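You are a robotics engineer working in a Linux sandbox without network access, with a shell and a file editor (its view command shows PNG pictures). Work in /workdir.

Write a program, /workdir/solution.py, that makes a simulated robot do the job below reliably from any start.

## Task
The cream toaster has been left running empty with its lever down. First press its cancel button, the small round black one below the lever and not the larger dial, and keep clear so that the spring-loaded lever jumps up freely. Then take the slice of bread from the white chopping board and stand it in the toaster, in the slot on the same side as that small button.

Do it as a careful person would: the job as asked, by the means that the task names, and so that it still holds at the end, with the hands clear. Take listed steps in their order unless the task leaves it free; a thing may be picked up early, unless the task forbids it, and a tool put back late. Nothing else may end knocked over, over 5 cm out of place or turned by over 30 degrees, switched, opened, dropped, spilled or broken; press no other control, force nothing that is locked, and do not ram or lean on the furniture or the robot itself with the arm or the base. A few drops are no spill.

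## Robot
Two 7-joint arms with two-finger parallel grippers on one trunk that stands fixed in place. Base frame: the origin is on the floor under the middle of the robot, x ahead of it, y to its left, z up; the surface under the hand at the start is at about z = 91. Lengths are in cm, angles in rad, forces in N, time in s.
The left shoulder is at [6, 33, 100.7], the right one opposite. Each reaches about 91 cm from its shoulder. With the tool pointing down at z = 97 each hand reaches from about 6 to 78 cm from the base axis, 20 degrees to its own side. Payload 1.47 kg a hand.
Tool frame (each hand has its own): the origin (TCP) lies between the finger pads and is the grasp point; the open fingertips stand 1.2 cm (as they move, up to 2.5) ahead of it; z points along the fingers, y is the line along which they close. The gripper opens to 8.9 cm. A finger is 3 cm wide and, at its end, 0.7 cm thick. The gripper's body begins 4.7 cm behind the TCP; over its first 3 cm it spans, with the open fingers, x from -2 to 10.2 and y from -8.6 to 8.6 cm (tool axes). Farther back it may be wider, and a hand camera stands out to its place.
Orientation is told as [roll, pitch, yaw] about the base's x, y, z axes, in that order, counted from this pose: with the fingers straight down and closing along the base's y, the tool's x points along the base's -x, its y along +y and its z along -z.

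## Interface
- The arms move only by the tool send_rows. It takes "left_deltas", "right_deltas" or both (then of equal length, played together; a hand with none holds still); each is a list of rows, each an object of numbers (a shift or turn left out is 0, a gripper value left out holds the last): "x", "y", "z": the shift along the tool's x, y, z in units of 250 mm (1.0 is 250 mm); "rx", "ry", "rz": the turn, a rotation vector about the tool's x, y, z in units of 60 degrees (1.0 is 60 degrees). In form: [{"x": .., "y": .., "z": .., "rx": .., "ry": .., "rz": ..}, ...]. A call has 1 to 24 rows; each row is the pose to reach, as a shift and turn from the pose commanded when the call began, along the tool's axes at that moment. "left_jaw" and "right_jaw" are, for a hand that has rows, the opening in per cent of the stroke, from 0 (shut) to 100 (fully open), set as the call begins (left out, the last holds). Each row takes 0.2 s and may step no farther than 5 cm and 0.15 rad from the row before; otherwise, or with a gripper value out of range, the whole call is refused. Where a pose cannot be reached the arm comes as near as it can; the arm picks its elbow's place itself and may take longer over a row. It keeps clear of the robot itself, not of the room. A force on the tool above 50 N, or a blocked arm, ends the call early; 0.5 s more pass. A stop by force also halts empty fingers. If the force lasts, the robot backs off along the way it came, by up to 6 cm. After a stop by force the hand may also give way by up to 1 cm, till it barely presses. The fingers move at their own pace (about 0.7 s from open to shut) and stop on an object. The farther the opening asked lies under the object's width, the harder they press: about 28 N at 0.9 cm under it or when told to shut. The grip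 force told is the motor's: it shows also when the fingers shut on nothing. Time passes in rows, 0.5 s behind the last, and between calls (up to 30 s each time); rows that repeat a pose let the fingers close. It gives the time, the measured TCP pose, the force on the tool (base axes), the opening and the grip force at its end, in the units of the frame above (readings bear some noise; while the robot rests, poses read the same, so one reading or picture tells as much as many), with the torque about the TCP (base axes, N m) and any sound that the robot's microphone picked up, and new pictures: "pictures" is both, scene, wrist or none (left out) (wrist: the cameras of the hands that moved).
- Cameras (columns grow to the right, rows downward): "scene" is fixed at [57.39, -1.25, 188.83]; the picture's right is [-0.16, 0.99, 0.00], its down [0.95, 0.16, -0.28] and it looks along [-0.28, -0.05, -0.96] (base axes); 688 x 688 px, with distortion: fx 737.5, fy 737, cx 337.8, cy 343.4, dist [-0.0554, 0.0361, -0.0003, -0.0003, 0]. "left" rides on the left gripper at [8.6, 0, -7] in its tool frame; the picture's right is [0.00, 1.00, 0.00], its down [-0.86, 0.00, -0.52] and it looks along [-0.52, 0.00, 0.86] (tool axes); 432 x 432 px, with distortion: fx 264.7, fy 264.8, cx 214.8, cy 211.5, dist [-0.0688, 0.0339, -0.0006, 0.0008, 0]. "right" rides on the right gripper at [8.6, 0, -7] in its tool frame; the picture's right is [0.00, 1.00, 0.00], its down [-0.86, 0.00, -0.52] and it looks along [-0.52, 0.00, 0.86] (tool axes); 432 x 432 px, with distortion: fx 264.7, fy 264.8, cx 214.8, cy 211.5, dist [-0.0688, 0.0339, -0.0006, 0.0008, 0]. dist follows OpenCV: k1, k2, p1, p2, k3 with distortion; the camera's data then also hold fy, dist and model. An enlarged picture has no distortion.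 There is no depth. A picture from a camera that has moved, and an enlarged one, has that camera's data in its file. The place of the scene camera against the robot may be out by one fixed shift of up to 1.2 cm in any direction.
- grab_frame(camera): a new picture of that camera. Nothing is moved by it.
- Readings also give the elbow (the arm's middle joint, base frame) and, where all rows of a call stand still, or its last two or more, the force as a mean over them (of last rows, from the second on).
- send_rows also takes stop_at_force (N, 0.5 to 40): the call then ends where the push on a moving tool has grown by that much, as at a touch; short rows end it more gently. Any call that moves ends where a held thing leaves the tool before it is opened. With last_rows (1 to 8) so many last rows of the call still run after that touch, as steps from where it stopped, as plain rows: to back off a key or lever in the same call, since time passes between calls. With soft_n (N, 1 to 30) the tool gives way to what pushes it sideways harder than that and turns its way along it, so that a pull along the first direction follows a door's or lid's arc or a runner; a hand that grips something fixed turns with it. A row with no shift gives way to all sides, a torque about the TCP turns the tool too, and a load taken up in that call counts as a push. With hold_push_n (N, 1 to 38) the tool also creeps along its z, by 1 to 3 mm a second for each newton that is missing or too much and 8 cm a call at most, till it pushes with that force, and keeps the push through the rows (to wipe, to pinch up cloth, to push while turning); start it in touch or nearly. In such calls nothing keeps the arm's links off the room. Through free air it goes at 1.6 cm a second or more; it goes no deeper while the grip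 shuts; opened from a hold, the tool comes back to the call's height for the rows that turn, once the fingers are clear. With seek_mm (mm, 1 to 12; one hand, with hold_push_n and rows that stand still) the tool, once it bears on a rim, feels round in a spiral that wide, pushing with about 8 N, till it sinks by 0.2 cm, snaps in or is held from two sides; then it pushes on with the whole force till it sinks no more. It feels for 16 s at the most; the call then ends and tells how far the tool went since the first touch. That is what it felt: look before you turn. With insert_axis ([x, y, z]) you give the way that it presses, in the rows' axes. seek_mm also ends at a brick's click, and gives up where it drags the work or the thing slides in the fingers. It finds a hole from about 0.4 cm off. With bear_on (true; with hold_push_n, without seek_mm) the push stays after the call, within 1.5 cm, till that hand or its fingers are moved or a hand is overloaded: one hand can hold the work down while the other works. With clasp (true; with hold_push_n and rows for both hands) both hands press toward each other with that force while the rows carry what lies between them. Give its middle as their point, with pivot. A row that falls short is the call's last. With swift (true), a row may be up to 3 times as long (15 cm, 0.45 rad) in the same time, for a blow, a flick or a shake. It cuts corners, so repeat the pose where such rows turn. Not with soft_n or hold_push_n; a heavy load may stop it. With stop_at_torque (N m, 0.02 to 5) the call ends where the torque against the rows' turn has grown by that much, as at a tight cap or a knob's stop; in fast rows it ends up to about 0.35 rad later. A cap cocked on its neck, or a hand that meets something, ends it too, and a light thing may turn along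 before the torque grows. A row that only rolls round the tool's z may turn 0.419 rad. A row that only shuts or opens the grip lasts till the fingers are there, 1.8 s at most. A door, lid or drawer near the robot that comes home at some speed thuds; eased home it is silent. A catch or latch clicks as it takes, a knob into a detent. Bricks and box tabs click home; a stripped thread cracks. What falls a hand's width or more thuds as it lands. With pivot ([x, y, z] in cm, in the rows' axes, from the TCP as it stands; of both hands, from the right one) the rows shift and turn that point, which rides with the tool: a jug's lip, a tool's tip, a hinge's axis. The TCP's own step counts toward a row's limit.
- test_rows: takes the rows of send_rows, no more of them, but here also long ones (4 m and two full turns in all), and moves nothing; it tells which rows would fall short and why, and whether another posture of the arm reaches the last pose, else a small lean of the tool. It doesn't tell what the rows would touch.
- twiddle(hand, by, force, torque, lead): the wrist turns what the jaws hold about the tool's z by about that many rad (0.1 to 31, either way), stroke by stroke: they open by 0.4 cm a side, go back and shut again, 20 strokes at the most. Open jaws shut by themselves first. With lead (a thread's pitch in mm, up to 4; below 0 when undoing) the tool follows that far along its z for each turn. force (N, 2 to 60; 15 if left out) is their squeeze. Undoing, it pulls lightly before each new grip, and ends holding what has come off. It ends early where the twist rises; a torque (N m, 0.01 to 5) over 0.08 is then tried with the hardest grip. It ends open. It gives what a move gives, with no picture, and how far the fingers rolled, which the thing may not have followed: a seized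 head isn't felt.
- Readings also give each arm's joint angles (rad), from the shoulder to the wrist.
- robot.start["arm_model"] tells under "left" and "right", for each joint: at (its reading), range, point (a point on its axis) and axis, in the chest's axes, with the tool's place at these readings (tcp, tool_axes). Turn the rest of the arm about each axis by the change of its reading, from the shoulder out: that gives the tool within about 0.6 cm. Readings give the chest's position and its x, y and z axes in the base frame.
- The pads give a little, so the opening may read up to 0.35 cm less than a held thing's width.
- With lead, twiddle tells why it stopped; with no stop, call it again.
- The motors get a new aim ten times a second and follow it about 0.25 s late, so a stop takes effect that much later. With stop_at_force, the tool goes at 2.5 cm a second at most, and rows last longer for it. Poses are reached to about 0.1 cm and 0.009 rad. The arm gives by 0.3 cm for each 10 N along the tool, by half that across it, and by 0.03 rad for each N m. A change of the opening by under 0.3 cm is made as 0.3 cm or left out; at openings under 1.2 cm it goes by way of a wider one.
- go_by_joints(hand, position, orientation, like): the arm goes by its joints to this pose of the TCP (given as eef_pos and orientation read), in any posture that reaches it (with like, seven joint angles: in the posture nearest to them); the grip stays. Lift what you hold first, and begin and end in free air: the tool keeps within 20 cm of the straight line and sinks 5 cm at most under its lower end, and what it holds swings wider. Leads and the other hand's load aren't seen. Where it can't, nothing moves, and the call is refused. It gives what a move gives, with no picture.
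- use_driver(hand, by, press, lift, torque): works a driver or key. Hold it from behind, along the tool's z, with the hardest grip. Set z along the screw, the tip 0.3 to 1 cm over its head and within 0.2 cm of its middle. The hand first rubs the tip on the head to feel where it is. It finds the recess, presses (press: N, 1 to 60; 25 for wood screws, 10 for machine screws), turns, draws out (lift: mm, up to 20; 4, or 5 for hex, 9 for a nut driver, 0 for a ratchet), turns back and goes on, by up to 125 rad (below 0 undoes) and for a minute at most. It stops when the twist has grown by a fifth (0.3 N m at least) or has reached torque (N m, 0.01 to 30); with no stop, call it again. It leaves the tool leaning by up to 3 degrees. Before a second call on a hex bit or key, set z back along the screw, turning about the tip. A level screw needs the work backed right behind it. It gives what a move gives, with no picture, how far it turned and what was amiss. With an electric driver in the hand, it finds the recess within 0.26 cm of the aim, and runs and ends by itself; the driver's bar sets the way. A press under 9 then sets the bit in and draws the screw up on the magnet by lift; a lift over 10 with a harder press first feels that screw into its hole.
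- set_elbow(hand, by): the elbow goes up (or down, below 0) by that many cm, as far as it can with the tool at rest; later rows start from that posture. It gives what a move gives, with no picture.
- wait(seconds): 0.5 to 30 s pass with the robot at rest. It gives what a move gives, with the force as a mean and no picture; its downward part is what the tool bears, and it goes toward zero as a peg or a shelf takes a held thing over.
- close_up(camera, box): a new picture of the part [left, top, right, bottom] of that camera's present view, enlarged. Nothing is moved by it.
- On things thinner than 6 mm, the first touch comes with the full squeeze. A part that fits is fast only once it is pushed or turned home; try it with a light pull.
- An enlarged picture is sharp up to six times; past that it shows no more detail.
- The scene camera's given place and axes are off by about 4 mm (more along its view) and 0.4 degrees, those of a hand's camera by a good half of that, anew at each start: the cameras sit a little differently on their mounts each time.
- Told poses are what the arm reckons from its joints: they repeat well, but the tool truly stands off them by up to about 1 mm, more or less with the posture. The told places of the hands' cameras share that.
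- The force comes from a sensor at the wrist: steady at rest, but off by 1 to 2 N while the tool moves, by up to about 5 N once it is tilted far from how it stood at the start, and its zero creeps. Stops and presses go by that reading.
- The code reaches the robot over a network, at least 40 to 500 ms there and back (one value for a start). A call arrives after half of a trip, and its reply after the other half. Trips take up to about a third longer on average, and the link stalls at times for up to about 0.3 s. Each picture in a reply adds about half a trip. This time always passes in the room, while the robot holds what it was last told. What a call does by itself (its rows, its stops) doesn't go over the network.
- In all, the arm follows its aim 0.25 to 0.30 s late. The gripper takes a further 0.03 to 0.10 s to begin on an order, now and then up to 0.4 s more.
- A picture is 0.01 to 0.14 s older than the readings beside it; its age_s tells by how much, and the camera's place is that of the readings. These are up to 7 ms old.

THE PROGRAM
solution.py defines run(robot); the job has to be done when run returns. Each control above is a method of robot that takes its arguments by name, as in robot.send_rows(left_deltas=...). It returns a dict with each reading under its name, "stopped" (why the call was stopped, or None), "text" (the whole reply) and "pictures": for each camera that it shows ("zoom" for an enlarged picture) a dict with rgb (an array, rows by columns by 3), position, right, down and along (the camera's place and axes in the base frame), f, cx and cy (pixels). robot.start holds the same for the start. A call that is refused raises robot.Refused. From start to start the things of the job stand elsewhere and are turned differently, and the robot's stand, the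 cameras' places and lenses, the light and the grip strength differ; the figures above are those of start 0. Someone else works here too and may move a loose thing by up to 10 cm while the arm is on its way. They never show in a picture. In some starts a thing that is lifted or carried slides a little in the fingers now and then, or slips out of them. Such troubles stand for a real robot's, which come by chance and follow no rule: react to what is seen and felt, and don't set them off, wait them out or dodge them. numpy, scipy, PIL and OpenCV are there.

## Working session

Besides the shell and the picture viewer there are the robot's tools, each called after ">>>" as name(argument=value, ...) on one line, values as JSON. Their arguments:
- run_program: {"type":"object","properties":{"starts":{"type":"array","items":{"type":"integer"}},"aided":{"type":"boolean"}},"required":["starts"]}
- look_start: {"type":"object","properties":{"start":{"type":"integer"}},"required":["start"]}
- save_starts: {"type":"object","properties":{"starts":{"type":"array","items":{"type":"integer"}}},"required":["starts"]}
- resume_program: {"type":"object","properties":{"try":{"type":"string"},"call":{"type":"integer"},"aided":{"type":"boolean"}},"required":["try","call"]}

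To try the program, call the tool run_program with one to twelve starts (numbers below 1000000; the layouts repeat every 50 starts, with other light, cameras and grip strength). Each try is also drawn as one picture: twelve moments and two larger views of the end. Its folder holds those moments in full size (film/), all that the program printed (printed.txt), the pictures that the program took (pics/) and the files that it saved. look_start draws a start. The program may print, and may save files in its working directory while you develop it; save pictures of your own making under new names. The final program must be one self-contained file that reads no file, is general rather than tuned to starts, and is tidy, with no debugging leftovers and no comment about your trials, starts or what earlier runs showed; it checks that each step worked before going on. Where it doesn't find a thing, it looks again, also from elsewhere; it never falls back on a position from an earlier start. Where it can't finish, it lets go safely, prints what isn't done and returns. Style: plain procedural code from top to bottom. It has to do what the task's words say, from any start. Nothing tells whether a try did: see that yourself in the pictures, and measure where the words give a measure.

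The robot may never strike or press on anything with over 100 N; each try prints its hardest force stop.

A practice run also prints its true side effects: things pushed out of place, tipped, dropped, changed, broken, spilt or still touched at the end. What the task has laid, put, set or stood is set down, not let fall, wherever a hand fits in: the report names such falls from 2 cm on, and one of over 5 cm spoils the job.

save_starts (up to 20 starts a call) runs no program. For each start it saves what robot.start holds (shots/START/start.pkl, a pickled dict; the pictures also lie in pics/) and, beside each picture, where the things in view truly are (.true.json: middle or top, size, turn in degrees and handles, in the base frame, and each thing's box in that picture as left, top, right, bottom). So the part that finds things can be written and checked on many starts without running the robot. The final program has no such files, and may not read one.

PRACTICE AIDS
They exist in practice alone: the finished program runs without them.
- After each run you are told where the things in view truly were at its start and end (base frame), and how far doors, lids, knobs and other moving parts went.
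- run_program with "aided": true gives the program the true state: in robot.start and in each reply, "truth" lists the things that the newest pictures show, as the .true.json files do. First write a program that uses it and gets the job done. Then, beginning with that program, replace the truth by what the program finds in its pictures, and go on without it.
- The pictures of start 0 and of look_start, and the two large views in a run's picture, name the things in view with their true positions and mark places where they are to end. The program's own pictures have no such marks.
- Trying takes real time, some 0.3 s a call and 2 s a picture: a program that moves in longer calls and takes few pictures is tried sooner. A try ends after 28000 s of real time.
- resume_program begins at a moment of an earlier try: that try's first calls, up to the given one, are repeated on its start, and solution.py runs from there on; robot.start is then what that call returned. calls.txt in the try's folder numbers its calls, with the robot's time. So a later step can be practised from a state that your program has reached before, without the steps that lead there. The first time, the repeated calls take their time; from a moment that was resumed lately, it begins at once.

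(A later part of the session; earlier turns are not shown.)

>>> run_program(starts=[5,12,25,8,1,3,9,18,21,28,33,37], aided=true)

```text
start 5: the program ran to its end; ended at 82 s after 56 calls; force stops 0; side effects: none; picture: runs/019_start5/film.png
truly, at the start (base frame, cm): toaster cancel button middle [49.5, 23.0, 94.8], slid to -0.0 (shut 0.0, open 0.2); slice of bread middle [58.5, -13.4, 92.6]; left toaster slot top [63.2, 22.8, 95.5], turned 0.0 degrees; toaster browning dial middle [49.1, 17.0, 94.8], turned to 100.0 degrees (shut 0.0, open 250.0); toaster lever middle [60.1, 20.0, 96.1], slid to 7.52 (shut 0.0, open 7.6); toaster middle [63.2, 20.0, 100.5], turned -90.0 degrees
truly, at the end (base frame, cm): toaster cancel button middle [49.5, 23.0, 94.8], slid to -0.0 (shut 0.0, open 0.2); slice of bread middle [61.8, 22.2, 108.4]; toaster lever middle [60.1, 20.0, 103.6], slid to -0.0 (shut 0.0, open 7.6); toaster browning dial middle [49.1, 17.0, 94.8], turned to 100.0 degrees (shut 0.0, open 250.0); toaster middle [63.2, 20.0, 100.5], turned -90.0 degrees
truly, parts that move: toaster cancel button slides from 0 (shut) to 2 (open) mm: -0 at the start, -0 to 1.7 on the way, -0 at the end; toaster browning dial turns from 0 (shut) to 250 (open) degrees: 100 at the start, 100 to 100 on the way, 100 at the end; toaster lever slides from 0 (shut) to 76 (open) mm: 75.2 at the start, -0 to 75.2 on the way, -0 at the end; island chest top drawer slides from 0 (shut) to 440 (open) mm: 0 at the start, 0 to 0 on the way, 0 at the end; island chest second drawer slides from 0 (shut) to 440 (open) mm: 0 at the start, 0 to 0 on the way, 0 at the end
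top 3.3 [45.18, 19.94, 122.94] w 8.89 g 0.0 q [1.045, -0.351, -0.483, 1.644, -0.293, 1.595, -2.609]
  ! left stopped: stopped in row 9 (left hand): the force on the tool changed by as much off 0.67 ['heard: click, pop']
[ 0.12688802 -0.04439811  0.00936659] [-2.7, -0.4, -0.5]
lever -0.0
     top bread [58.5, -13.4, 92.6] 93.2 board [68.4, -13.5, 91.4] toaster [63.2, 20.0, 100.5]
     dragged bread [58.0, -22.3, 92.6] 93.2 board [68.4, -13.5, 91.4] toaster [63.2, 20.0, 100.5]
  ! right stopped: stopped in row 8 (right hand): the force on the tool changed by as muc off 0.28 []
tip height at touch 0.7168214667902362
     floor bread [58.0, -22.3, 92.6] 93.2 board [68.4, -13.5, 91.4] toaster [63.2, 20.0, 100.5]
     under bread [58.0, -21.8, 92.6] 93.2 board [68.4, -13.5, 91.4] toaster [63.2, 20.0, 100.5]
pinch 37.3 [58.73, -27.39, 94.17] w 0.83 g 1.3 q [-0.152, 0.36, -0.12, 1.859, 1.014, 1.388, -0.661]
     pinch bread [58.0, -21.5, 92.6] 93.6 board [68.4, -13.5, 91.4] toaster [63.2, 20.0, 100.5]
     lift bread [58.6, -15.7, 100.3] 105.7 board [68.4, -13.5, 91.4] toaster [63.2, 20.0, 100.5]
lift 42.7 [59.38, -16.13, 106.83] w 0.83 g 0.9 q [0.328, 0.288, -0.028, 1.388, 0.007, 1.461, 0.354]
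BITE 0.965435260760998
H 45.2 [59.41, -14.49, 106.96] w 0.83 g 1.2 q [0.394, 0.312, -0.075, 1.349, 0.019, 1.477, 0.937]
far 48.4 [49.05, -7.24, 105.11] w 8.89 g 0.1 q [1.403, 0.037, -0.429, 2.304, 0.925, -0.391, -0.7]
     H bread [59.1, -13.7, 100.4] 105.8 board [68.4, -13.5, 91.4] toaster [63.2, 20.0, 100.5]
both 53.7 [55.11, -10.89, 101.98] w 0.83 g 3.0 q [1.112, 0.278, -0.283, 2.147, 0.475, -0.37, -0.262]
     left bread [58.9, -13.8, 99.8] 105.6 board [68.4, -13.5, 91.4] toaster [63.2, 20.0, 100.5]
turned 67.3 [39.92, 11.94, 123.59] w 0.83 g 3.0 q [2.354, -0.62, -1.042, 1.321, -0.611, 2.073, -2.056]
     before bread [52.4, 22.9, 119.6] 125.9 board [68.4, -13.5, 91.4] toaster [63.2, 20.0, 100.5]
over 71.5 [61.69, 22.86, 123.85] w 0.83 g 2.2 q [2.393, -0.761, -1.232, 1.169, -1.115, 1.796, -2.471]
     over bread [62.8, 23.0, 118.5] 124.8 board [68.4, -13.5, 91.4] toaster [63.2, 20.0, 100.5]
     in1 bread [62.8, 22.8, 114.0] 120.2 board [68.4, -13.5, 91.4] toaster [63.2, 20.0, 100.5]
in 76.5 [61.68, 22.79, 113.67] w 0.83 g 2.7 q [2.182, -0.922, -1.185, 1.59, -1.173, 1.604, -2.32]
     in3 bread [62.8, 22.9, 108.6] 114.6 board [68.4, -13.5, 91.4] toaster [63.2, 20.0, 100.5]
     out bread [61.8, 22.2, 108.4] 114.1 board [68.4, -13.5, 91.4] toaster [63.2, 20.0, 100.5]

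start 12: the program ran to its end; ended at 87 s after 56 calls; force stops 0; side effects: none; picture: runs/019_start12/film.png
truly, at the start (base frame, cm): toaster cancel button middle [49.5, 13.0, 94.8], slid to -0.0 (shut 0.0, open 0.2); slice of bread middle [52.6, -14.4, 92.6]; left toaster slot top [63.2, 12.8, 95.5], turned 0.0 degrees; toaster browning dial middle [49.2, 7.0, 94.8], turned to 100.0 degrees (shut 0.0, open 250.0); toaster lever middle [60.1, 10.0, 96.1], slid to 7.52 (shut 0.0, open 7.6); toaster middle [63.2, 10.0, 100.5], turned -90.0 degrees
truly, at the end (base frame, cm): toaster cancel button middle [49.5, 13.0, 94.8], slid to -0.0 (shut 0.0, open 0.2); slice of bread middle [61.9, 13.4, 108.4]; toaster lever middle [60.1, 10.0, 103.6], slid to -0.0 (shut 0.0, open 7.6); toaster browning dial middle [49.1, 7.0, 94.8], turned to 100.0 degrees (shut 0.0, open 250.0); toaster middle [63.2, 10.0, 100.5], turned -90.0 degrees; chopping board middle [62.5, -14.4, 91.4], turned 87.0 degrees
truly, parts that move: toaster cancel button slides from 0 (shut) to 2 (open) mm: -0 at the start, -0 to 1.4 on the way, -0 at the end; toaster browning dial turns from 0 (shut) to 250 (open) degrees: 100 at the start, 100 to 100 on the way, 100 at the end; toaster lever slides from 0 (shut) to 76 (open) mm: 75.2 at the start, -0 to 75.2 on the way, -0 at the end
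top 3.4 [45.22, 10.03, 123.01] w 8.88 g 0.1 q [0.827, -0.138, -0.194, 1.485, -0.169, 1.595, -2.531]
  ! left stopped: stopped in row 9 (left hand): the force on the tool changed by as much off 0.69 ['heard: pop, click']
[ 0.11688802 -0.06439811  0.00936659] [-3.3, 0.2, 1.1]
lever -0.0
     top bread [52.6, -14.4, 92.6] 93.2 board [62.5, -14.4, 91.4] toaster [63.2, 10.0, 100.5]
     dragged bread [52.1, -23.1, 92.5] 93.2 board [62.5, -14.4, 91.4] toaster [63.2, 10.0, 100.5]
  ! right stopped: stopped in row 7 (right hand): the force on the tool changed by as muc off 0.33 []
tip height at touch 0.7768214667902384
     floor bread [52.1, -23.1, 92.5] 93.2 board [62.5, -14.4, 91.4] toaster [63.2, 10.0, 100.5]
     under bread [52.2, -22.6, 92.6] 93.2 board [62.5, -14.4, 91.4] toaster [63.2, 10.0, 100.5]
pinch 38.8 [52.86, -28.18, 94.26] w 1.0 g 0.8 q [-0.002, 0.206, -0.321, 2.073, 1.011, 1.407, -0.738]
     pinch bread [52.2, -22.3, 92.6] 93.6 board [62.5, -14.4, 91.4] toaster [63.2, 10.0, 100.5]
     lift bread [52.9, -16.5, 100.3] 105.6 board [62.5, -14.4, 91.4] toaster [63.2, 10.0, 100.5]
lift 44.4 [53.47, -16.92, 106.9] w 0.96 g 1.2 q [0.339, 0.077, -0.016, 1.658, 0.007, 1.407, 0.377]
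BITE 0.8954352607609763
H 46.9 [53.58, -15.42, 107.03] w 0.96 g 0.7 q [0.368, 0.096, -0.017, 1.63, 0.005, 1.414, 0.967]
far 50.4 [43.2, -8.24, 105.2] w 8.88 g 0.1 q [0.988, -0.014, 0.171, 2.328, 1.225, -0.513, -0.897]
     H bread [53.4, -14.7, 100.3] 105.7 board [62.5, -14.4, 91.4] toaster [63.2, 10.0, 100.5]
both 55.9 [49.29, -11.79, 101.72] w 1.12 g 1.9 q [0.908, 0.22, 0.14, 2.185, 0.935, -0.499, -0.689]
     left bread [53.2, -14.9, 99.7] 105.5 board [62.5, -14.4, 91.4] toaster [63.2, 10.0, 100.5]
turned 70.9 [40.13, 12.09, 123.49] w 1.08 g 1.4 q [2.358, -0.621, -1.049, 1.318, -0.613, 2.075, -2.072]
     before bread [52.2, 12.8, 119.4] 125.6 board [62.5, -14.4, 91.4] toaster [63.2, 10.0, 100.5]
over 75.1 [61.85, 12.76, 123.85] w 1.08 g 1.3 q [2.779, -0.675, -1.522, 0.963, -1.066, 1.789, -2.416]
     over bread [62.7, 12.9, 118.3] 124.5 board [62.5, -14.4, 91.4] toaster [63.2, 10.0, 100.5]
     in1 bread [62.7, 12.8, 113.8] 120.0 board [62.5, -14.4, 91.4] toaster [63.2, 10.0, 100.5]
in 80.5 [61.83, 12.8, 113.67] w 1.08 g 1.2 q [2.463, -0.782, -1.386, 1.449, -1.091, 1.555, -2.239]
     in3 bread [62.6, 12.9, 108.5] 114.5 board [62.5, -14.4, 91.4] toaster [63.2, 10.0, 100.5]
     out bread [59.5, 14.0, 113.6] 119.9 board [62.5, -14.4, 91.4] toaster [63.2, 10.0, 100.5]

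start 25: the program ran to its end; ended at 86 s after 56 calls; force stops 0; side effects: none; picture: runs/019_start25/film.png
truly, at the start (base frame, cm): toaster cancel button middle [49.5, 18.0, 94.8], slid to -0.0 (shut 0.0, open 0.2); slice of bread middle [57.1, -18.5, 92.6]; left toaster slot top [63.2, 17.8, 95.5], turned 0.0 degrees; toaster browning dial middle [49.2, 12.0, 94.8], turned to 100.0 degrees (shut 0.0, open 250.0); toaster middle [63.2, 15.0, 100.5], turned -90.0 degrees; toaster lever middle [60.1, 15.0, 96.1], slid to 7.52 (shut 0.0, open 7.6); chopping board middle [67.0, -18.5, 91.4], turned 87.0 degrees
truly, at the end (base frame, cm): toaster cancel button middle [49.5, 18.0, 94.8], slid to -0.0 (shut 0.0, open 0.2); slice of bread middle [61.7, 17.8, 108.5]; left toaster slot top [63.2, 17.8, 103.0], turned 0.0 degrees; toaster lever middle [60.1, 15.0, 103.6], slid to -0.0 (shut 0.0, open 7.6); toaster browning dial middle [49.2, 12.0, 94.8], turned to 100.0 degrees (shut 0.0, open 250.0); toaster middle [63.2, 15.0, 100.5], turned -90.0 degrees; chopping board middle [67.0, -18.5, 91.4], turned 87.0 degrees
truly, parts that move: toaster cancel button slides from 0 (shut) to 2 (open) mm: -0 at the start, -0 to 0.9 on the way, -0 at the end; toaster browning dial turns from 0 (shut) to 250 (open) degrees: 100 at the start, 100 to 100 on the way, 100 at the end; toaster lever slides from 0 (shut) to 76 (open) mm: 75.2 at the start, -0 to 75.2 on the way, -0 at the end; island chest top drawer slides from 0 (shut) to 440 (open) mm: 0 at the start, 0 to 0 on the way, 0 at the end; island chest second drawer slides from 0 (shut) to 440 (open) mm: 0 at the start, 0 to 0 on the way, 0 at the end
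top 2.9 [45.16, 15.05, 122.99] w 8.88 g 0.0 q [1.239, -0.281, -0.574, 1.571, -0.298, 1.611, -2.517]
  ! left stopped: stopped in row 8 (left hand): the force on the tool changed by as much off 0.81 ['heard: pop, click']
[-0.01311198  0.00560189  0.02936659] [-3.2, 0.5, 0.5]
lever -0.0
     top bread [57.1, -18.5, 92.6] 93.2 board [67.0, -18.5, 91.4] toaster [63.2, 15.0, 100.5]
     dragged bread [56.6, -27.2, 92.6] 93.2 board [67.0, -18.5, 91.4] toaster [63.2, 15.0, 100.5]
  ! right stopped: stopped in row 7 (right hand): the force on the tool changed by as muc off 0.27 []
tip height at touch 0.6968214667902402
     floor bread [56.6, -27.2, 92.6] 93.2 board [67.0, -18.5, 91.4] toaster [63.2, 15.0, 100.5]
     under bread [56.6, -26.8, 92.6] 93.2 board [67.0, -18.5, 91.4] toaster [63.2, 15.0, 100.5]
pinch 38.3 [57.31, -32.38, 94.19] w 0.84 g 1.5 q [-0.199, 0.374, -0.192, 1.84, 0.979, 1.484, -0.717]
     pinch bread [56.6, -26.5, 92.6] 93.6 board [67.0, -18.5, 91.4] toaster [63.2, 15.0, 100.5]
     lift bread [57.2, -20.7, 100.4] 105.8 board [67.0, -18.5, 91.4] toaster [63.2, 15.0, 100.5]
lift 43.9 [57.95, -21.13, 106.89] w 0.84 g 1.1 q [0.267, 0.192, -0.049, 1.513, 0.009, 1.438, 0.272]
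BITE 1.0054352607610042
H 46.6 [58.09, -19.62, 107.0] w 0.84 g 1.5 q [0.318, 0.211, -0.077, 1.485, 0.017, 1.449, 0.853]
far 49.9 [47.68, -12.27, 105.22] w 8.83 g 0.0 q [1.41, 0.164, -0.33, 2.105, 1.262, -0.405, -0.949]
     H bread [57.8, -18.8, 100.5] 105.9 board [67.0, -18.5, 91.4] toaster [63.2, 15.0, 100.5]
both 55.5 [53.75, -16.0, 101.97] w 0.92 g 2.6 q [1.192, 0.387, -0.223, 1.946, 0.944, -0.356, -0.654]
     left bread [57.5, -19.0, 99.8] 105.7 board [67.0, -18.5, 91.4] toaster [63.2, 15.0, 100.5]
turned 69.9 [39.95, 11.98, 123.39] w 0.88 g 2.2 q [2.632, 0.202, -2.265, 1.379, 0.166, 1.883, -2.731]
     before bread [52.2, 18.0, 119.4] 125.6 board [67.0, -18.5, 91.4] toaster [63.2, 15.0, 100.5]
over 74.3 [61.78, 17.87, 123.78] w 0.88 g 2.1 q [2.679, -0.284, -2.119, 1.15, -0.421, 1.491, -2.681]
     over bread [62.7, 17.8, 118.5] 124.7 board [67.0, -18.5, 91.4] toaster [63.2, 15.0, 100.5]
     in1 bread [62.7, 17.9, 113.9] 120.1 board [67.0, -18.5, 91.4] toaster [63.2, 15.0, 100.5]
in 79.7 [61.73, 17.78, 113.72] w 0.88 g 2.3 q [2.347, -0.148, -1.944, 1.604, -0.302, 1.134, -2.688]
     in3 bread [62.6, 17.8, 108.6] 114.5 board [67.0, -18.5, 91.4] toaster [63.2, 15.0, 100.5]
     out bread [61.7, 17.8, 108.5] 114.2 board [67.0, -18.5, 91.4] toaster [63.2, 15.0, 100.5]

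start 8: the program ran to its end; ended at 94 s after 56 calls; force stops 0; side effects: none; picture: runs/019_start8/film.png
truly, at the start (base frame, cm): toaster cancel button middle [49.5, 13.0, 94.8], slid to -0.0 (shut 0.0, open 0.2); slice of bread middle [47.7, -23.5, 92.6]; left toaster slot top [63.2, 12.8, 95.5], turned 0.0 degrees; toaster browning dial middle [49.2, 7.0, 94.8], turned to 100.0 degrees (shut 0.0, open 250.0); toaster lever middle [60.1, 10.0, 96.1], slid to 7.52 (shut 0.0, open 7.6); toaster middle [63.2, 10.0, 100.5], turned -90.0 degrees; chopping board middle [57.6, -23.5, 91.4], turned 87.0 degrees
truly, at the end (base frame, cm): toaster cancel button middle [49.5, 13.0, 94.8], slid to -0.0 (shut 0.0, open 0.2); slice of bread middle [61.3, 12.0, 108.5]; toaster lever middle [60.1, 10.0, 103.6], slid to -0.0 (shut 0.0, open 7.6); toaster browning dial middle [49.1, 7.0, 94.8], turned to 100.0 degrees (shut 0.0, open 250.0); toaster middle [63.2, 10.0, 100.5], turned -90.0 degrees; chopping board middle [57.6, -23.5, 91.4], turned 87.0 degrees
truly, parts that move: toaster cancel button slides from 0 (shut) to 2 (open) mm: -0 at the start, -0 to 1.6 on the way, -0 at the end; toaster browning dial turns from 0 (shut) to 250 (open) degrees: 100 at the start, 100 to 100 on the way, 100 at the end; toaster lever slides from 0 (shut) to 76 (open) mm: 75.2 at the start, -0 to 75.2 on the way, -0 at the end; island chest top drawer slides from 0 (shut) to 440 (open) mm: 0 at the start, 0 to 0 on the way, 0 at the end; island chest second drawer slides from 0 (shut) to 440 (open) mm: 0 at the start, 0 to 0 on the way, 0 at the end
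top 3.1 [45.23, 10.01, 123.02] w 8.88 g 0.0 q [0.892, -0.141, -0.25, 1.487, -0.178, 1.592, -2.522]
  ! left stopped: stopped in row 9 (left hand): the force on the tool changed by as much off 0.68 ['heard: pop, click']
[ 0.11688802 -0.02439811 -0.03063341] [-2.4, -0.1, 0.0]
lever -0.0
     top bread [47.7, -23.5, 92.6] 93.2 board [57.6, -23.5, 91.4] toaster [63.2, 10.0, 100.5]
     dragged bread [47.2, -32.3, 92.6] 93.2 board [57.6, -23.5, 91.4] toaster [63.2, 10.0, 100.5]
  ! right stopped: stopped in row 8 (right hand): the force on the tool changed by as muc off 0.29 []
tip height at touch 0.7268214667902413
     floor bread [47.2, -32.3, 92.6] 93.2 board [57.6, -23.5, 91.4] toaster [63.2, 10.0, 100.5]
     under bread [47.3, -31.9, 92.6] 93.2 board [57.6, -23.5, 91.4] toaster [63.2, 10.0, 100.5]
pinch 41.9 [47.96, -37.31, 94.18] w 0.88 g 2.0 q [-0.147, 0.199, -0.415, 2.075, 0.876, 1.562, -0.862]
     pinch bread [47.3, -31.5, 92.6] 93.6 board [57.6, -23.5, 91.4] toaster [63.2, 10.0, 100.5]
     lift bread [47.9, -25.8, 100.3] 105.7 board [57.6, -23.5, 91.4] toaster [63.2, 10.0, 100.5]
lift 47.8 [48.5, -26.07, 106.88] w 0.84 g 0.5 q [0.119, -0.164, 0.04, 1.925, 0.007, 1.382, 0.206]
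BITE 0.9154352607609866
H 50.6 [48.61, -24.44, 106.96] w 0.84 g 1.0 q [0.093, -0.152, 0.096, 1.909, 0.016, 1.386, 0.796]
far 55.6 [38.28, -17.29, 105.16] w 8.88 g 0.1 q [-0.548, -0.565, 1.475, 2.328, -0.204, -0.136, 0.827]
     H bread [48.3, -23.9, 100.3] 105.7 board [57.6, -23.5, 91.4] toaster [63.2, 10.0, 100.5]
both 61.7 [44.22, -21.03, 101.77] w 0.96 g 2.6 q [-1.044, -0.599, 1.88, 2.124, -0.225, -0.204, 0.848]
     left bread [48.1, -24.0, 99.7] 105.5 board [57.6, -23.5, 91.4] toaster [63.2, 10.0, 100.5]
turned 76.3 [40.07, 12.02, 123.54] w 0.96 g 1.8 q [-1.272, 0.258, 2.094, 1.353, -0.232, 1.915, -2.381]
     before bread [52.2, 12.6, 119.6] 125.8 board [57.6, -23.5, 91.4] toaster [63.2, 10.0, 100.5]
over 80.7 [61.83, 12.8, 123.69] w 0.96 g 2.1 q [-1.993, -0.454, 1.953, 1.03, 0.387, 1.525, -2.997]
     over bread [62.7, 12.7, 118.4] 124.6 board [57.6, -23.5, 91.4] toaster [63.2, 10.0, 100.5]
     in1 bread [62.6, 12.6, 114.0] 120.2 board [57.6, -23.5, 91.4] toaster [63.2, 10.0, 100.5]
in 86.7 [61.74, 12.87, 113.73] w 0.96 g 2.4 q [-1.656, -0.342, 1.82, 1.524, 0.265, 1.157, -2.958]
     in3 bread [62.6, 12.9, 108.6] 114.6 board [57.6, -23.5, 91.4] toaster [63.2, 10.0, 100.5]
     out bread [61.3, 12.0, 108.5] 114.2 board [57.6, -23.5, 91.4] toaster [63.2, 10.0, 100.5]

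start 1: the program ran to its end; ended at 97 s after 56 calls; force stops 0; side effects: bread slice1 was dropped, not set down; picture: runs/019_start1/film.png
truly, at the start (base frame, cm): toaster cancel button middle [44.5, 18.0, 94.8], slid to -0.0 (shut 0.0, open 0.2); slice of bread middle [39.6, -18.5, 92.6]; left toaster slot top [58.2, 17.8, 95.5], turned 0.0 degrees; toaster browning dial middle [44.2, 12.0, 94.8], turned to 100.0 degrees (shut 0.0, open 250.0); toaster middle [58.2, 15.0, 100.5], turned -90.0 degrees; toaster lever middle [55.1, 15.0, 96.1], slid to 7.52 (shut 0.0, open 7.6); chopping board middle [49.5, -18.5, 91.4], turned 87.0 degrees
truly, at the end (base frame, cm): toaster cancel button middle [44.5, 18.0, 94.8], slid to -0.0 (shut 0.0, open 0.2); slice of bread middle [34.6, 4.6, 91.7]; left toaster slot top [58.2, 17.8, 103.0], turned 0.0 degrees; toaster lever middle [55.1, 15.0, 103.6], slid to -0.0 (shut 0.0, open 7.6); toaster browning dial middle [44.2, 12.0, 94.8], turned to 100.0 degrees (shut 0.0, open 250.0); toaster middle [58.2, 15.0, 100.5], turned -90.0 degrees; chopping board middle [49.5, -18.5, 91.4], turned 87.0 degrees
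truly, parts that move: toaster cancel button slides from 0 (shut) to 2 (open) mm: -0 at the start, -0 to 0.8 on the way, -0 at the end; toaster browning dial turns from 0 (shut) to 250 (open) degrees: 100 at the start, 100 to 100 on the way, 100 at the end; toaster lever slides from 0 (shut) to 76 (open) mm: 75.2 at the start, -0 to 75.2 on the way, -0 at the end; island chest top drawer slides from 0 (shut) to 440 (open) mm: 0 at the start, 0 to 0 on the way, 0 at the end; island chest second drawer slides from 0 (shut) to 440 (open) mm: 0 at the start, 0 to 0 on the way, 0 at the end
top 3.0 [40.17, 14.96, 123.0] w 8.88 g 0.2 q [1.34, -0.442, -0.506, 1.684, -0.396, 1.672, -2.358]
  ! left stopped: stopped in row 8 (left hand): the force on the tool changed by as much off 0.84 ['heard: click, pop']
[-0.03311198  0.02560189 -0.05063341] [-2.8, 0.3, 0.3]
lever -0.0
     top bread [39.6, -18.5, 92.6] 93.2 board [49.5, -18.5, 91.4] toaster [58.2, 15.0, 100.5]
     dragged bread [39.1, -27.2, 92.6] 93.2 board [49.5, -18.5, 91.4] toaster [58.2, 15.0, 100.5]
  ! right stopped: stopped in row 7 (right hand): the force on the tool changed by as muc off 0.29 []
tip height at touch 0.7268214667902413
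     floor bread [39.1, -27.2, 92.6] 93.2 board [49.5, -18.5, 91.4] toaster [58.2, 15.0, 100.5]
     under bread [39.1, -26.9, 92.6] 93.2 board [49.5, -18.5, 91.4] toaster [58.2, 15.0, 100.5]
pinch 43.3 [39.76, -32.34, 94.18] w 0.97 g 0.9 q [0.41, -0.185, -0.909, 2.445, 0.747, 1.372, -0.775]
     pinch bread [39.1, -26.5, 92.6] 93.6 board [49.5, -18.5, 91.4] toaster [58.2, 15.0, 100.5]
     lift bread [39.9, -20.7, 100.3] 105.6 board [49.5, -18.5, 91.4] toaster [58.2, 15.0, 100.5]
lift 49.3 [40.46, -21.04, 106.86] w 0.97 g 0.6 q [0.316, -0.386, 0.012, 2.129, 0.009, 1.4, 0.382]
BITE 0.9354352607609968
H 52.4 [47.02, -19.56, 106.97] w 0.97 g 0.7 q [0.239, -0.161, 0.072, 1.92, 0.01, 1.384, 0.923]
far 57.3 [36.69, -12.31, 105.08] w 8.88 g 0.0 q [-0.274, -0.565, 1.194, 2.505, -0.3, -0.168, 0.862]
     H bread [46.8, -18.9, 100.4] 105.7 board [49.5, -18.5, 91.4] toaster [58.2, 15.0, 100.5]
both 63.5 [42.77, -16.08, 101.99] w 1.08 g 1.6 q [-0.829, -0.557, 1.649, 2.313, -0.302, -0.278, 0.885]
     left bread [46.7, -19.0, 99.7] 105.5 board [49.5, -18.5, 91.4] toaster [58.2, 15.0, 100.5]
turned 78.0 [39.99, 12.13, 123.59] w 1.03 g 1.2 q [-0.272, -0.154, 0.702, 1.37, 0.108, 1.885, -2.681]
     before bread [47.2, 17.8, 119.4] 125.6 board [49.5, -18.5, 91.4] toaster [58.2, 15.0, 100.5]
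over 82.5 [56.69, 17.92, 123.76] w 1.03 g 1.3 q [-0.367, -0.026, 0.695, 1.408, -0.105, 1.388, -2.81]
     over bread [57.7, 18.1, 118.5] 124.7 board [49.5, -18.5, 91.4] toaster [58.2, 15.0, 100.5]
     in1 bread [57.7, 17.9, 114.0] 120.2 board [49.5, -18.5, 91.4] toaster [58.2, 15.0, 100.5]
in 88.5 [56.7, 17.88, 113.76] w 1.03 g 1.4 q [-0.358, -0.141, 0.641, 1.805, -0.026, 1.077, -2.838]
     in3 bread [57.7, 18.0, 108.6] 114.6 board [49.5, -18.5, 91.4] toaster [58.2, 15.0, 100.5]
     out bread [54.5, 16.6, 112.7] 119.1 board [49.5, -18.5, 91.4] toaster [58.2, 15.0, 100.5]

start 3: the program ran to its end; ended at 74 s after 56 calls; force stops 0; side effects: none; picture: runs/019_start3/film.png
truly, at the start (base frame, cm): toaster cancel button middle [44.5, 18.0, 94.8], slid to -0.0 (shut 0.0, open 0.2); slice of bread middle [47.6, -13.4, 92.6]; left toaster slot top [58.2, 17.8, 95.5], turned 0.0 degrees; toaster browning dial middle [44.2, 12.0, 94.8], turned to 100.0 degrees (shut 0.0, open 250.0); toaster middle [58.2, 15.0, 100.5], turned -90.0 degrees; toaster lever middle [55.1, 15.0, 96.1], slid to 7.52 (shut 0.0, open 7.6); chopping board middle [57.5, -13.4, 91.4], turned 87.0 degrees
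truly, at the end (base frame, cm): toaster cancel button middle [44.5, 18.0, 94.8], slid to -0.0 (shut 0.0, open 0.2); slice of bread middle [56.7, 17.1, 108.4]; left toaster slot top [58.2, 17.8, 103.0], turned 0.0 degrees; toaster lever middle [55.1, 15.0, 103.6], slid to -0.0 (shut 0.0, open 7.6); toaster browning dial middle [44.2, 12.0, 94.8], turned to 100.0 degrees (shut 0.0, open 250.0); toaster middle [58.2, 15.0, 100.5], turned -90.0 degrees; chopping board middle [57.5, -13.4, 91.4], turned 87.0 degrees
truly, parts that move: toaster cancel button slides from 0 (shut) to 2 (open) mm: -0 at the start, -0 to 0.5 on the way, -0 at the end; toaster browning dial turns from 0 (shut) to 250 (open) degrees: 100 at the start, 100 to 100 on the way, 100 at the end; toaster lever slides from 0 (shut) to 76 (open) mm: 75.2 at the start, -0 to 75.2 on the way, -0 at the end; island chest top drawer slides from 0 (shut) to 440 (open) mm: 0 at the start, 0 to 0 on the way, 0 at the end
top 3.0 [40.25, 15.06, 122.98] w 8.89 g 0.0 q [1.356, -0.443, -0.52, 1.681, -0.398, 1.677, -2.353]
  ! left stopped: stopped in row 8 (left hand): the force on the tool changed by as much off 0.91 ['heard: pop, click']
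[-0.10311198 -0.05439811 -0.03063341] [-2.6, -0.9, 0.8]
lever -0.0
     top bread [47.6, -13.4, 92.6] 93.2 board [57.5, -13.4, 91.4] toaster [58.2, 15.0, 100.5]
     dragged bread [47.1, -22.1, 92.6] 93.2 board [57.5, -13.4, 91.4] toaster [58.2, 15.0, 100.5]
  ! right stopped: stopped in row 8 (right hand): the force on the tool changed by as muc off 0.28 []
tip height at touch 0.7268214667902413
     floor bread [47.1, -22.1, 92.6] 93.2 board [57.5, -13.4, 91.4] toaster [58.2, 15.0, 100.5]
     under bread [47.2, -21.6, 92.6] 93.2 board [57.5, -13.4, 91.4] toaster [58.2, 15.0, 100.5]
pinch 33.3 [47.77, -27.15, 94.21] w 0.88 g 1.3 q [0.042, 0.042, -0.358, 2.272, 0.979, 1.351, -0.763]
     pinch bread [47.2, -21.3, 92.6] 93.6 board [57.5, -13.4, 91.4] toaster [58.2, 15.0, 100.5]
     lift bread [47.8, -15.4, 100.4] 105.8 board [57.5, -13.4, 91.4] toaster [58.2, 15.0, 100.5]
lift 38.4 [48.39, -15.87, 106.89] w 0.88 g 0.9 q [0.237, -0.077, 0.141, 1.834, 0.009, 1.382, 0.435]
BITE 1.0054352607610042
H 40.5 [48.46, -14.39, 106.97] w 0.88 g 1.2 q [0.234, -0.058, 0.175, 1.812, 0.007, 1.384, 1.021]
far 44.6 [38.25, -7.17, 105.19] w 8.89 g 0.0 q [-0.072, -0.504, 1.009, 2.639, 0.07, -0.23, 0.422]
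     H bread [48.2, -13.7, 100.5] 105.9 board [57.5, -13.4, 91.4] toaster [58.2, 15.0, 100.5]
both 49.3 [44.05, -10.88, 101.98] w 0.99 g 2.2 q [-0.744, -0.4, 1.597, 2.457, 0.026, -0.36, 0.443]
     left bread [48.0, -13.8, 99.8] 105.7 board [57.5, -13.4, 91.4] toaster [58.2, 15.0, 100.5]
turned 61.4 [39.95, 12.08, 123.49] w 0.97 g 2.0 q [-0.138, -0.141, 0.592, 1.375, 0.089, 1.88, -2.658]
     before bread [47.2, 17.6, 119.5] 125.7 board [57.5, -13.4, 91.4] toaster [58.2, 15.0, 100.5]
over 64.6 [56.73, 17.86, 123.68] w 0.97 g 1.6 q [-0.236, -0.019, 0.569, 1.403, -0.112, 1.391, -2.805]
     over bread [57.7, 17.8, 118.4] 124.6 board [57.5, -13.4, 91.4] toaster [58.2, 15.0, 100.5]
     in1 bread [57.6, 17.7, 113.9] 120.1 board [57.5, -13.4, 91.4] toaster [58.2, 15.0, 100.5]
in 69.0 [56.69, 17.88, 113.69] w 0.97 g 1.7 q [-0.232, -0.127, 0.527, 1.803, -0.051, 1.08, -2.82]
     in3 bread [57.6, 17.8, 108.6] 114.6 board [57.5, -13.4, 91.4] toaster [58.2, 15.0, 100.5]
     out bread [56.7, 17.1, 108.4] 114.1 board [57.5, -13.4, 91.4] toaster [58.2, 15.0, 100.5]

start 9: the program ran to its end; ended at 82 s after 56 calls; force stops 0; side effects: none; picture: runs/019_start9/film.png
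truly, at the start (base frame, cm): toaster cancel button middle [49.5, 23.0, 94.8], slid to -0.0 (shut 0.0, open 0.2); slice of bread middle [43.8, -13.5, 92.6]; left toaster slot top [63.2, 22.8, 95.5], turned 0.0 degrees; toaster browning dial middle [49.2, 17.0, 94.8], turned to 100.0 degrees (shut 0.0, open 250.0); toaster lever middle [60.1, 20.0, 96.1], slid to 7.52 (shut 0.0, open 7.6); toaster middle [63.2, 20.0, 100.5], turned -90.0 degrees; chopping board middle [53.7, -13.5, 91.4], turned 87.0 degrees
truly, at the end (base frame, cm): toaster cancel button middle [49.5, 23.0, 94.8], slid to -0.0 (shut 0.0, open 0.2); slice of bread middle [61.8, 23.0, 108.5]; left toaster slot top [63.2, 22.8, 103.0], turned 0.0 degrees; toaster lever middle [60.1, 20.0, 103.6], slid to -0.0 (shut 0.0, open 7.6); toaster browning dial middle [49.2, 17.0, 94.8], turned to 100.0 degrees (shut 0.0, open 250.0); toaster middle [63.2, 20.0, 100.5], turned -90.0 degrees; chopping board middle [53.7, -13.5, 91.4], turned 87.0 degrees
truly, parts that move: toaster cancel button slides from 0 (shut) to 2 (open) mm: -0 at the start, -0 to 0.7 on the way, -0 at the end; toaster browning dial turns from 0 (shut) to 250 (open) degrees: 100 at the start, 100 to 100 on the way, 100 at the end; toaster lever slides from 0 (shut) to 76 (open) mm: 75.2 at the start, -0 to 75.2 on the way, -0 at the end; island chest top drawer slides from 0 (shut) to 440 (open) mm: 0 at the start, 0 to 0 on the way, 0 at the end; island chest second drawer slides from 0 (shut) to 440 (open) mm: 0 at the start, 0 to 0 on the way, 0 at the end
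p 3.3 [45.26, 19.97, 123.04] w 8.88 g 0.1 q [0.946, -0.328, -0.417, 1.635, -0.257, 1.593, -2.642]
  ! left stopped: stopped in row 8 (left hand): the force on the tool changed by as much off 0.88 ['heard: pop, click']
[-0.07311198  0.05560189 -0.03063341] [-2.2, -0.4, 1.1]
lever -0.0
     top bread [43.8, -13.5, 92.6] 93.2 board [53.7, -13.5, 91.4] toaster [63.2, 20.0, 100.5]
     dragged bread [43.3, -22.2, 92.6] 93.2 board [53.7, -13.5, 91.4] toaster [63.2, 20.0, 100.5]
  ! right stopped: stopped in row 8 (right hand): the force on the tool changed by as muc off 0.27 []
tip height at touch 0.7068214667902453
     floor bread [43.3, -22.2, 92.6] 93.2 board [53.7, -13.5, 91.4] toaster [63.2, 20.0, 100.5]
     under bread [43.3, -21.8, 92.6] 93.2 board [53.7, -13.5, 91.4] toaster [63.2, 20.0, 100.5]
pinch 36.0 [44.03, -27.28, 94.18] w 0.61 g 2.7 q [0.185, -0.072, -0.522, 2.389, 0.922, 1.332, -0.761]
     pinch bread [43.3, -21.4, 92.6] 93.6 board [53.7, -13.5, 91.4] toaster [63.2, 20.0, 100.5]
     lift bread [43.9, -15.6, 100.4] 105.8 board [53.7, -13.5, 91.4] toaster [63.2, 20.0, 100.5]
lift 41.3 [44.57, -15.94, 106.82] w 0.53 g 1.3 q [0.269, -0.195, 0.134, 1.957, 0.023, 1.382, 0.445]
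BITE 1.0754352607609974
H 43.7 [46.98, -14.45, 106.97] w 0.53 g 1.7 q [0.234, -0.101, 0.183, 1.857, 0.014, 1.386, 1.019]
far 48.2 [36.73, -7.23, 105.14] w 8.88 g 0.0 q [-0.031, -0.557, 0.983, 2.663, -0.005, -0.206, 0.524]
     H bread [46.7, -13.8, 100.4] 105.9 board [53.7, -13.5, 91.4] toaster [63.2, 20.0, 100.5]
both 53.3 [42.62, -11.02, 101.97] w 1.05 g 1.5 q [-0.654, -0.449, 1.517, 2.482, -0.031, -0.347, 0.536]
     left bread [46.5, -13.9, 99.8] 105.7 board [53.7, -13.5, 91.4] toaster [63.2, 20.0, 100.5]
turned 66.7 [39.94, 12.06, 123.46] w 1.05 g 1.6 q [0.012, -0.127, 0.469, 1.375, 0.065, 1.878, -2.642]
     before bread [52.1, 23.0, 119.5] 125.7 board [53.7, -13.5, 91.4] toaster [63.2, 20.0, 100.5]
over 71.0 [61.74, 22.78, 123.73] w 1.05 g 1.8 q [-0.112, 0.122, 0.368, 1.25, -0.134, 1.405, -2.899]
     over bread [62.7, 22.9, 118.5] 124.6 board [53.7, -13.5, 91.4] toaster [63.2, 20.0, 100.5]
     in1 bread [62.6, 23.1, 114.0] 120.2 board [53.7, -13.5, 91.4] toaster [63.2, 20.0, 100.5]
in 75.9 [61.68, 22.83, 113.67] w 1.05 g 1.5 q [-0.134, 0.009, 0.346, 1.677, -0.091, 1.079, -2.902]
     in3 bread [62.6, 22.9, 108.6] 114.6 board [53.7, -13.5, 91.4] toaster [63.2, 20.0, 100.5]
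     out bread [61.8, 23.0, 108.5] 114.2 board [53.7, -13.5, 91.4] toaster [63.2, 20.0, 100.5]

start 18: the program ran to its end; ended at 78 s after 56 calls; force stops 0; side effects: none; picture: runs/019_start18/film.png
truly, at the start (base frame, cm): toaster cancel button middle [49.5, 13.0, 94.8], slid to -0.0 (shut 0.0, open 0.2); slice of bread middle [39.1, -23.5, 92.6]; left toaster slot top [63.2, 12.8, 95.5], turned 0.0 degrees; toaster browning dial middle [49.2, 7.0, 94.8], turned to 100.0 degrees (shut 0.0, open 250.0); toaster lever middle [60.1, 10.0, 96.1], slid to 7.52 (shut 0.0, open 7.6); toaster middle [63.2, 10.0, 100.5], turned -90.0 degrees; chopping board middle [49.0, -23.5, 91.4], turned 87.0 degrees
truly, at the end (base frame, cm): toaster cancel button middle [49.5, 13.0, 94.8], slid to -0.0 (shut 0.0, open 0.2); slice of bread middle [42.2, 5.7, 91.7]; left toaster slot top [63.2, 12.8, 103.0], turned 0.0 degrees; toaster lever middle [60.1, 10.0, 103.6], slid to -0.0 (shut 0.0, open 7.6); toaster browning dial middle [49.1, 7.0, 94.8], turned to 100.0 degrees (shut 0.0, open 250.0); toaster middle [63.2, 10.0, 100.5], turned -90.0 degrees; chopping board middle [49.0, -23.5, 91.4], turned 87.0 degrees
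truly, parts that move: toaster cancel button slides from 0 (shut) to 2 (open) mm: -0 at the start, -0 to 1.7 on the way, -0 at the end; toaster browning dial turns from 0 (shut) to 250 (open) degrees: 100 at the start, 100 to 100 on the way, 100 at the end; toaster lever slides from 0 (shut) to 76 (open) mm: 75.2 at the start, -0 to 75.2 on the way, -0 at the end; island chest top drawer slides from 0 (shut) to 440 (open) mm: 0 at the start, 0 to 0 on the way, 0 at the end; island chest second drawer slides from 0 (shut) to 440 (open) mm: 0 at the start, 0 to 0 on the way, 0 at the end
top 2.9 [45.27, 9.99, 122.94] w 8.87 g 0.0 q [1.164, -0.152, -0.482, 1.482, -0.223, 1.604, -2.491]
  ! left stopped: stopped in row 9 (left hand): the force on the tool changed by as much off 0.69 ['heard: pop, click']
[ 0.10688802 -0.00439811 -0.05063341] [-2.2, -0.7, 1.3]
lever -0.0
     top bread [39.1, -23.5, 92.6] 93.2 board [49.0, -23.5, 91.4] toaster [63.2, 10.0, 100.5]
     dragged bread [38.6, -32.2, 92.6] 93.2 board [49.0, -23.5, 91.4] toaster [63.2, 10.0, 100.5]
  ! right stopped: stopped in row 8 (right hand): the force on the tool changed by as muc off 0.26 []
tip height at touch 0.7068214667902453
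     floor bread [38.6, -32.2, 92.6] 93.2 board [49.0, -23.5, 91.4] toaster [63.2, 10.0, 100.5]
     under bread [38.6, -31.8, 92.6] 93.2 board [49.0, -23.5, 91.4] toaster [63.2, 10.0, 100.5]
pinch 34.9 [39.35, -37.24, 94.2] w 0.61 g 3.1 q [0.077, -0.049, -0.719, 2.346, 0.742, 1.52, -0.894]
     pinch bread [38.6, -31.4, 92.6] 93.6 board [49.0, -23.5, 91.4] toaster [63.2, 10.0, 100.5]
     lift bread [39.3, -25.6, 100.4] 105.8 board [49.0, -23.5, 91.4] toaster [63.2, 10.0, 100.5]
lift 40.1 [39.93, -25.93, 106.81] w 0.51 g 2.3 q [0.096, -0.457, 0.086, 2.187, 0.04, 1.403, 0.223]
BITE 1.0854352607609883
H 42.4 [47.07, -24.53, 107.05] w 0.51 g 1.7 q [0.009, -0.209, 0.173, 1.963, 0.038, 1.381, 0.789]
far 47.4 [36.72, -17.28, 105.19] w 8.83 g 0.1 q [-0.478, -0.562, 1.388, 2.325, -0.506, -0.099, 1.108]
     H bread [46.7, -23.8, 100.5] 106.0 board [49.0, -23.5, 91.4] toaster [63.2, 10.0, 100.5]
both 52.1 [42.63, -20.95, 101.97] w 1.04 g 2.3 q [-0.956, -0.628, 1.765, 2.136, -0.482, -0.197, 1.121]
     left bread [46.5, -23.9, 99.9] 105.8 board [49.0, -23.5, 91.4] toaster [63.2, 10.0, 100.5]
turned 65.4 [39.93, 12.0, 123.43] w 1.01 g 1.7 q [-1.278, 0.279, 2.122, 1.37, -0.251, 1.908, -2.365]
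     before bread [52.2, 13.1, 119.5] 125.6 board [49.0, -23.5, 91.4] toaster [63.2, 10.0, 100.5]
over 69.0 [61.72, 12.78, 123.91] w 1.01 g 1.5 q [-0.351, 0.456, 1.227, 1.025, -0.695, 1.607, -2.508]
     over bread [62.7, 13.2, 118.6] 124.7 board [49.0, -23.5, 91.4] toaster [63.2, 10.0, 100.5]
     in1 bread [62.6, 13.0, 114.0] 120.2 board [49.0, -23.5, 91.4] toaster [63.2, 10.0, 100.5]
in 73.6 [61.65, 12.78, 113.75] w 1.01 g 1.5 q [-0.709, 0.363, 1.372, 1.513, -0.602, 1.248, -2.44]
     in3 bread [62.7, 12.8, 108.6] 114.6 board [49.0, -23.5, 91.4] toaster [63.2, 10.0, 100.5]
     out bread [59.5, 11.6, 112.9] 119.1 board [49.0, -23.5, 91.4] toaster [63.2, 10.0, 100.5]

start 21: the program ran to its end; ended at 81 s after 56 calls; force stops 0; side effects: none; picture: runs/019_start21/film.png
truly, at the start (base frame, cm): toaster cancel button middle [44.5, 18.0, 94.8], slid to -0.0 (shut 0.0, open 0.2); slice of bread middle [33.2, -18.5, 92.6]; left toaster slot top [58.2, 17.8, 95.5], turned 0.0 degrees; toaster browning dial middle [44.1, 12.0, 94.8], turned to 100.0 degrees (shut 0.0, open 250.0); chopping board middle [43.1, -18.5, 91.4], turned 87.0 degrees; toaster middle [58.2, 15.0, 100.5], turned -90.0 degrees; toaster lever middle [55.1, 15.0, 96.1], slid to 7.52 (shut 0.0, open 7.6)
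truly, at the end (base frame, cm): toaster cancel button middle [44.5, 18.0, 94.8], slid to -0.0 (shut 0.0, open 0.2); slice of bread middle [55.3, 17.0, 108.5]; left toaster slot top [58.2, 17.8, 103.0], turned 0.0 degrees; toaster lever middle [55.1, 15.0, 103.6], slid to -0.0 (shut 0.0, open 7.6); toaster browning dial middle [44.1, 12.0, 94.8], turned to 100.0 degrees (shut 0.0, open 250.0); toaster middle [58.2, 15.0, 100.5], turned -90.0 degrees; chopping board middle [43.1, -18.5, 91.4], turned 87.0 degrees
truly, parts that move: toaster cancel button slides from 0 (shut) to 2 (open) mm: -0 at the start, -0 to 1.7 on the way, -0 at the end; toaster browning dial turns from 0 (shut) to 250 (open) degrees: 100 at the start, 100 to 100 on the way, 100 at the end; toaster lever slides from 0 (shut) to 76 (open) mm: 75.2 at the start, -0 to 75.2 on the way, -0 at the end; island chest top drawer slides from 0 (shut) to 440 (open) mm: 0 at the start, 0 to 0 on the way, 0 at the end; island chest second drawer slides from 0 (shut) to 440 (open) mm: 0 at the start, 0 to 0 on the way, 0 at the end
top 3.0 [40.2, 14.95, 123.0] w 8.87 g 0.2 q [0.979, -0.379, -0.284, 1.689, -0.258, 1.63, -2.475]
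  ! left stopped: stopped in row 9 (left hand): the force on the tool changed by as much off 0.66 ['heard: pop, click']
[ 0.13688802 -0.04439811  0.00936659] [-3.4, 0.5, -0.5]
lever -0.0
     top bread [33.2, -18.5, 92.6] 93.2 board [43.1, -18.5, 91.4] toaster [58.2, 15.0, 100.5]
     dragged bread [32.8, -27.2, 92.6] 93.2 board [43.1, -18.5, 91.4] toaster [58.2, 15.0, 100.5]
  ! right stopped: stopped in row 7 (right hand): the force on the tool changed by as muc off 0.24 []
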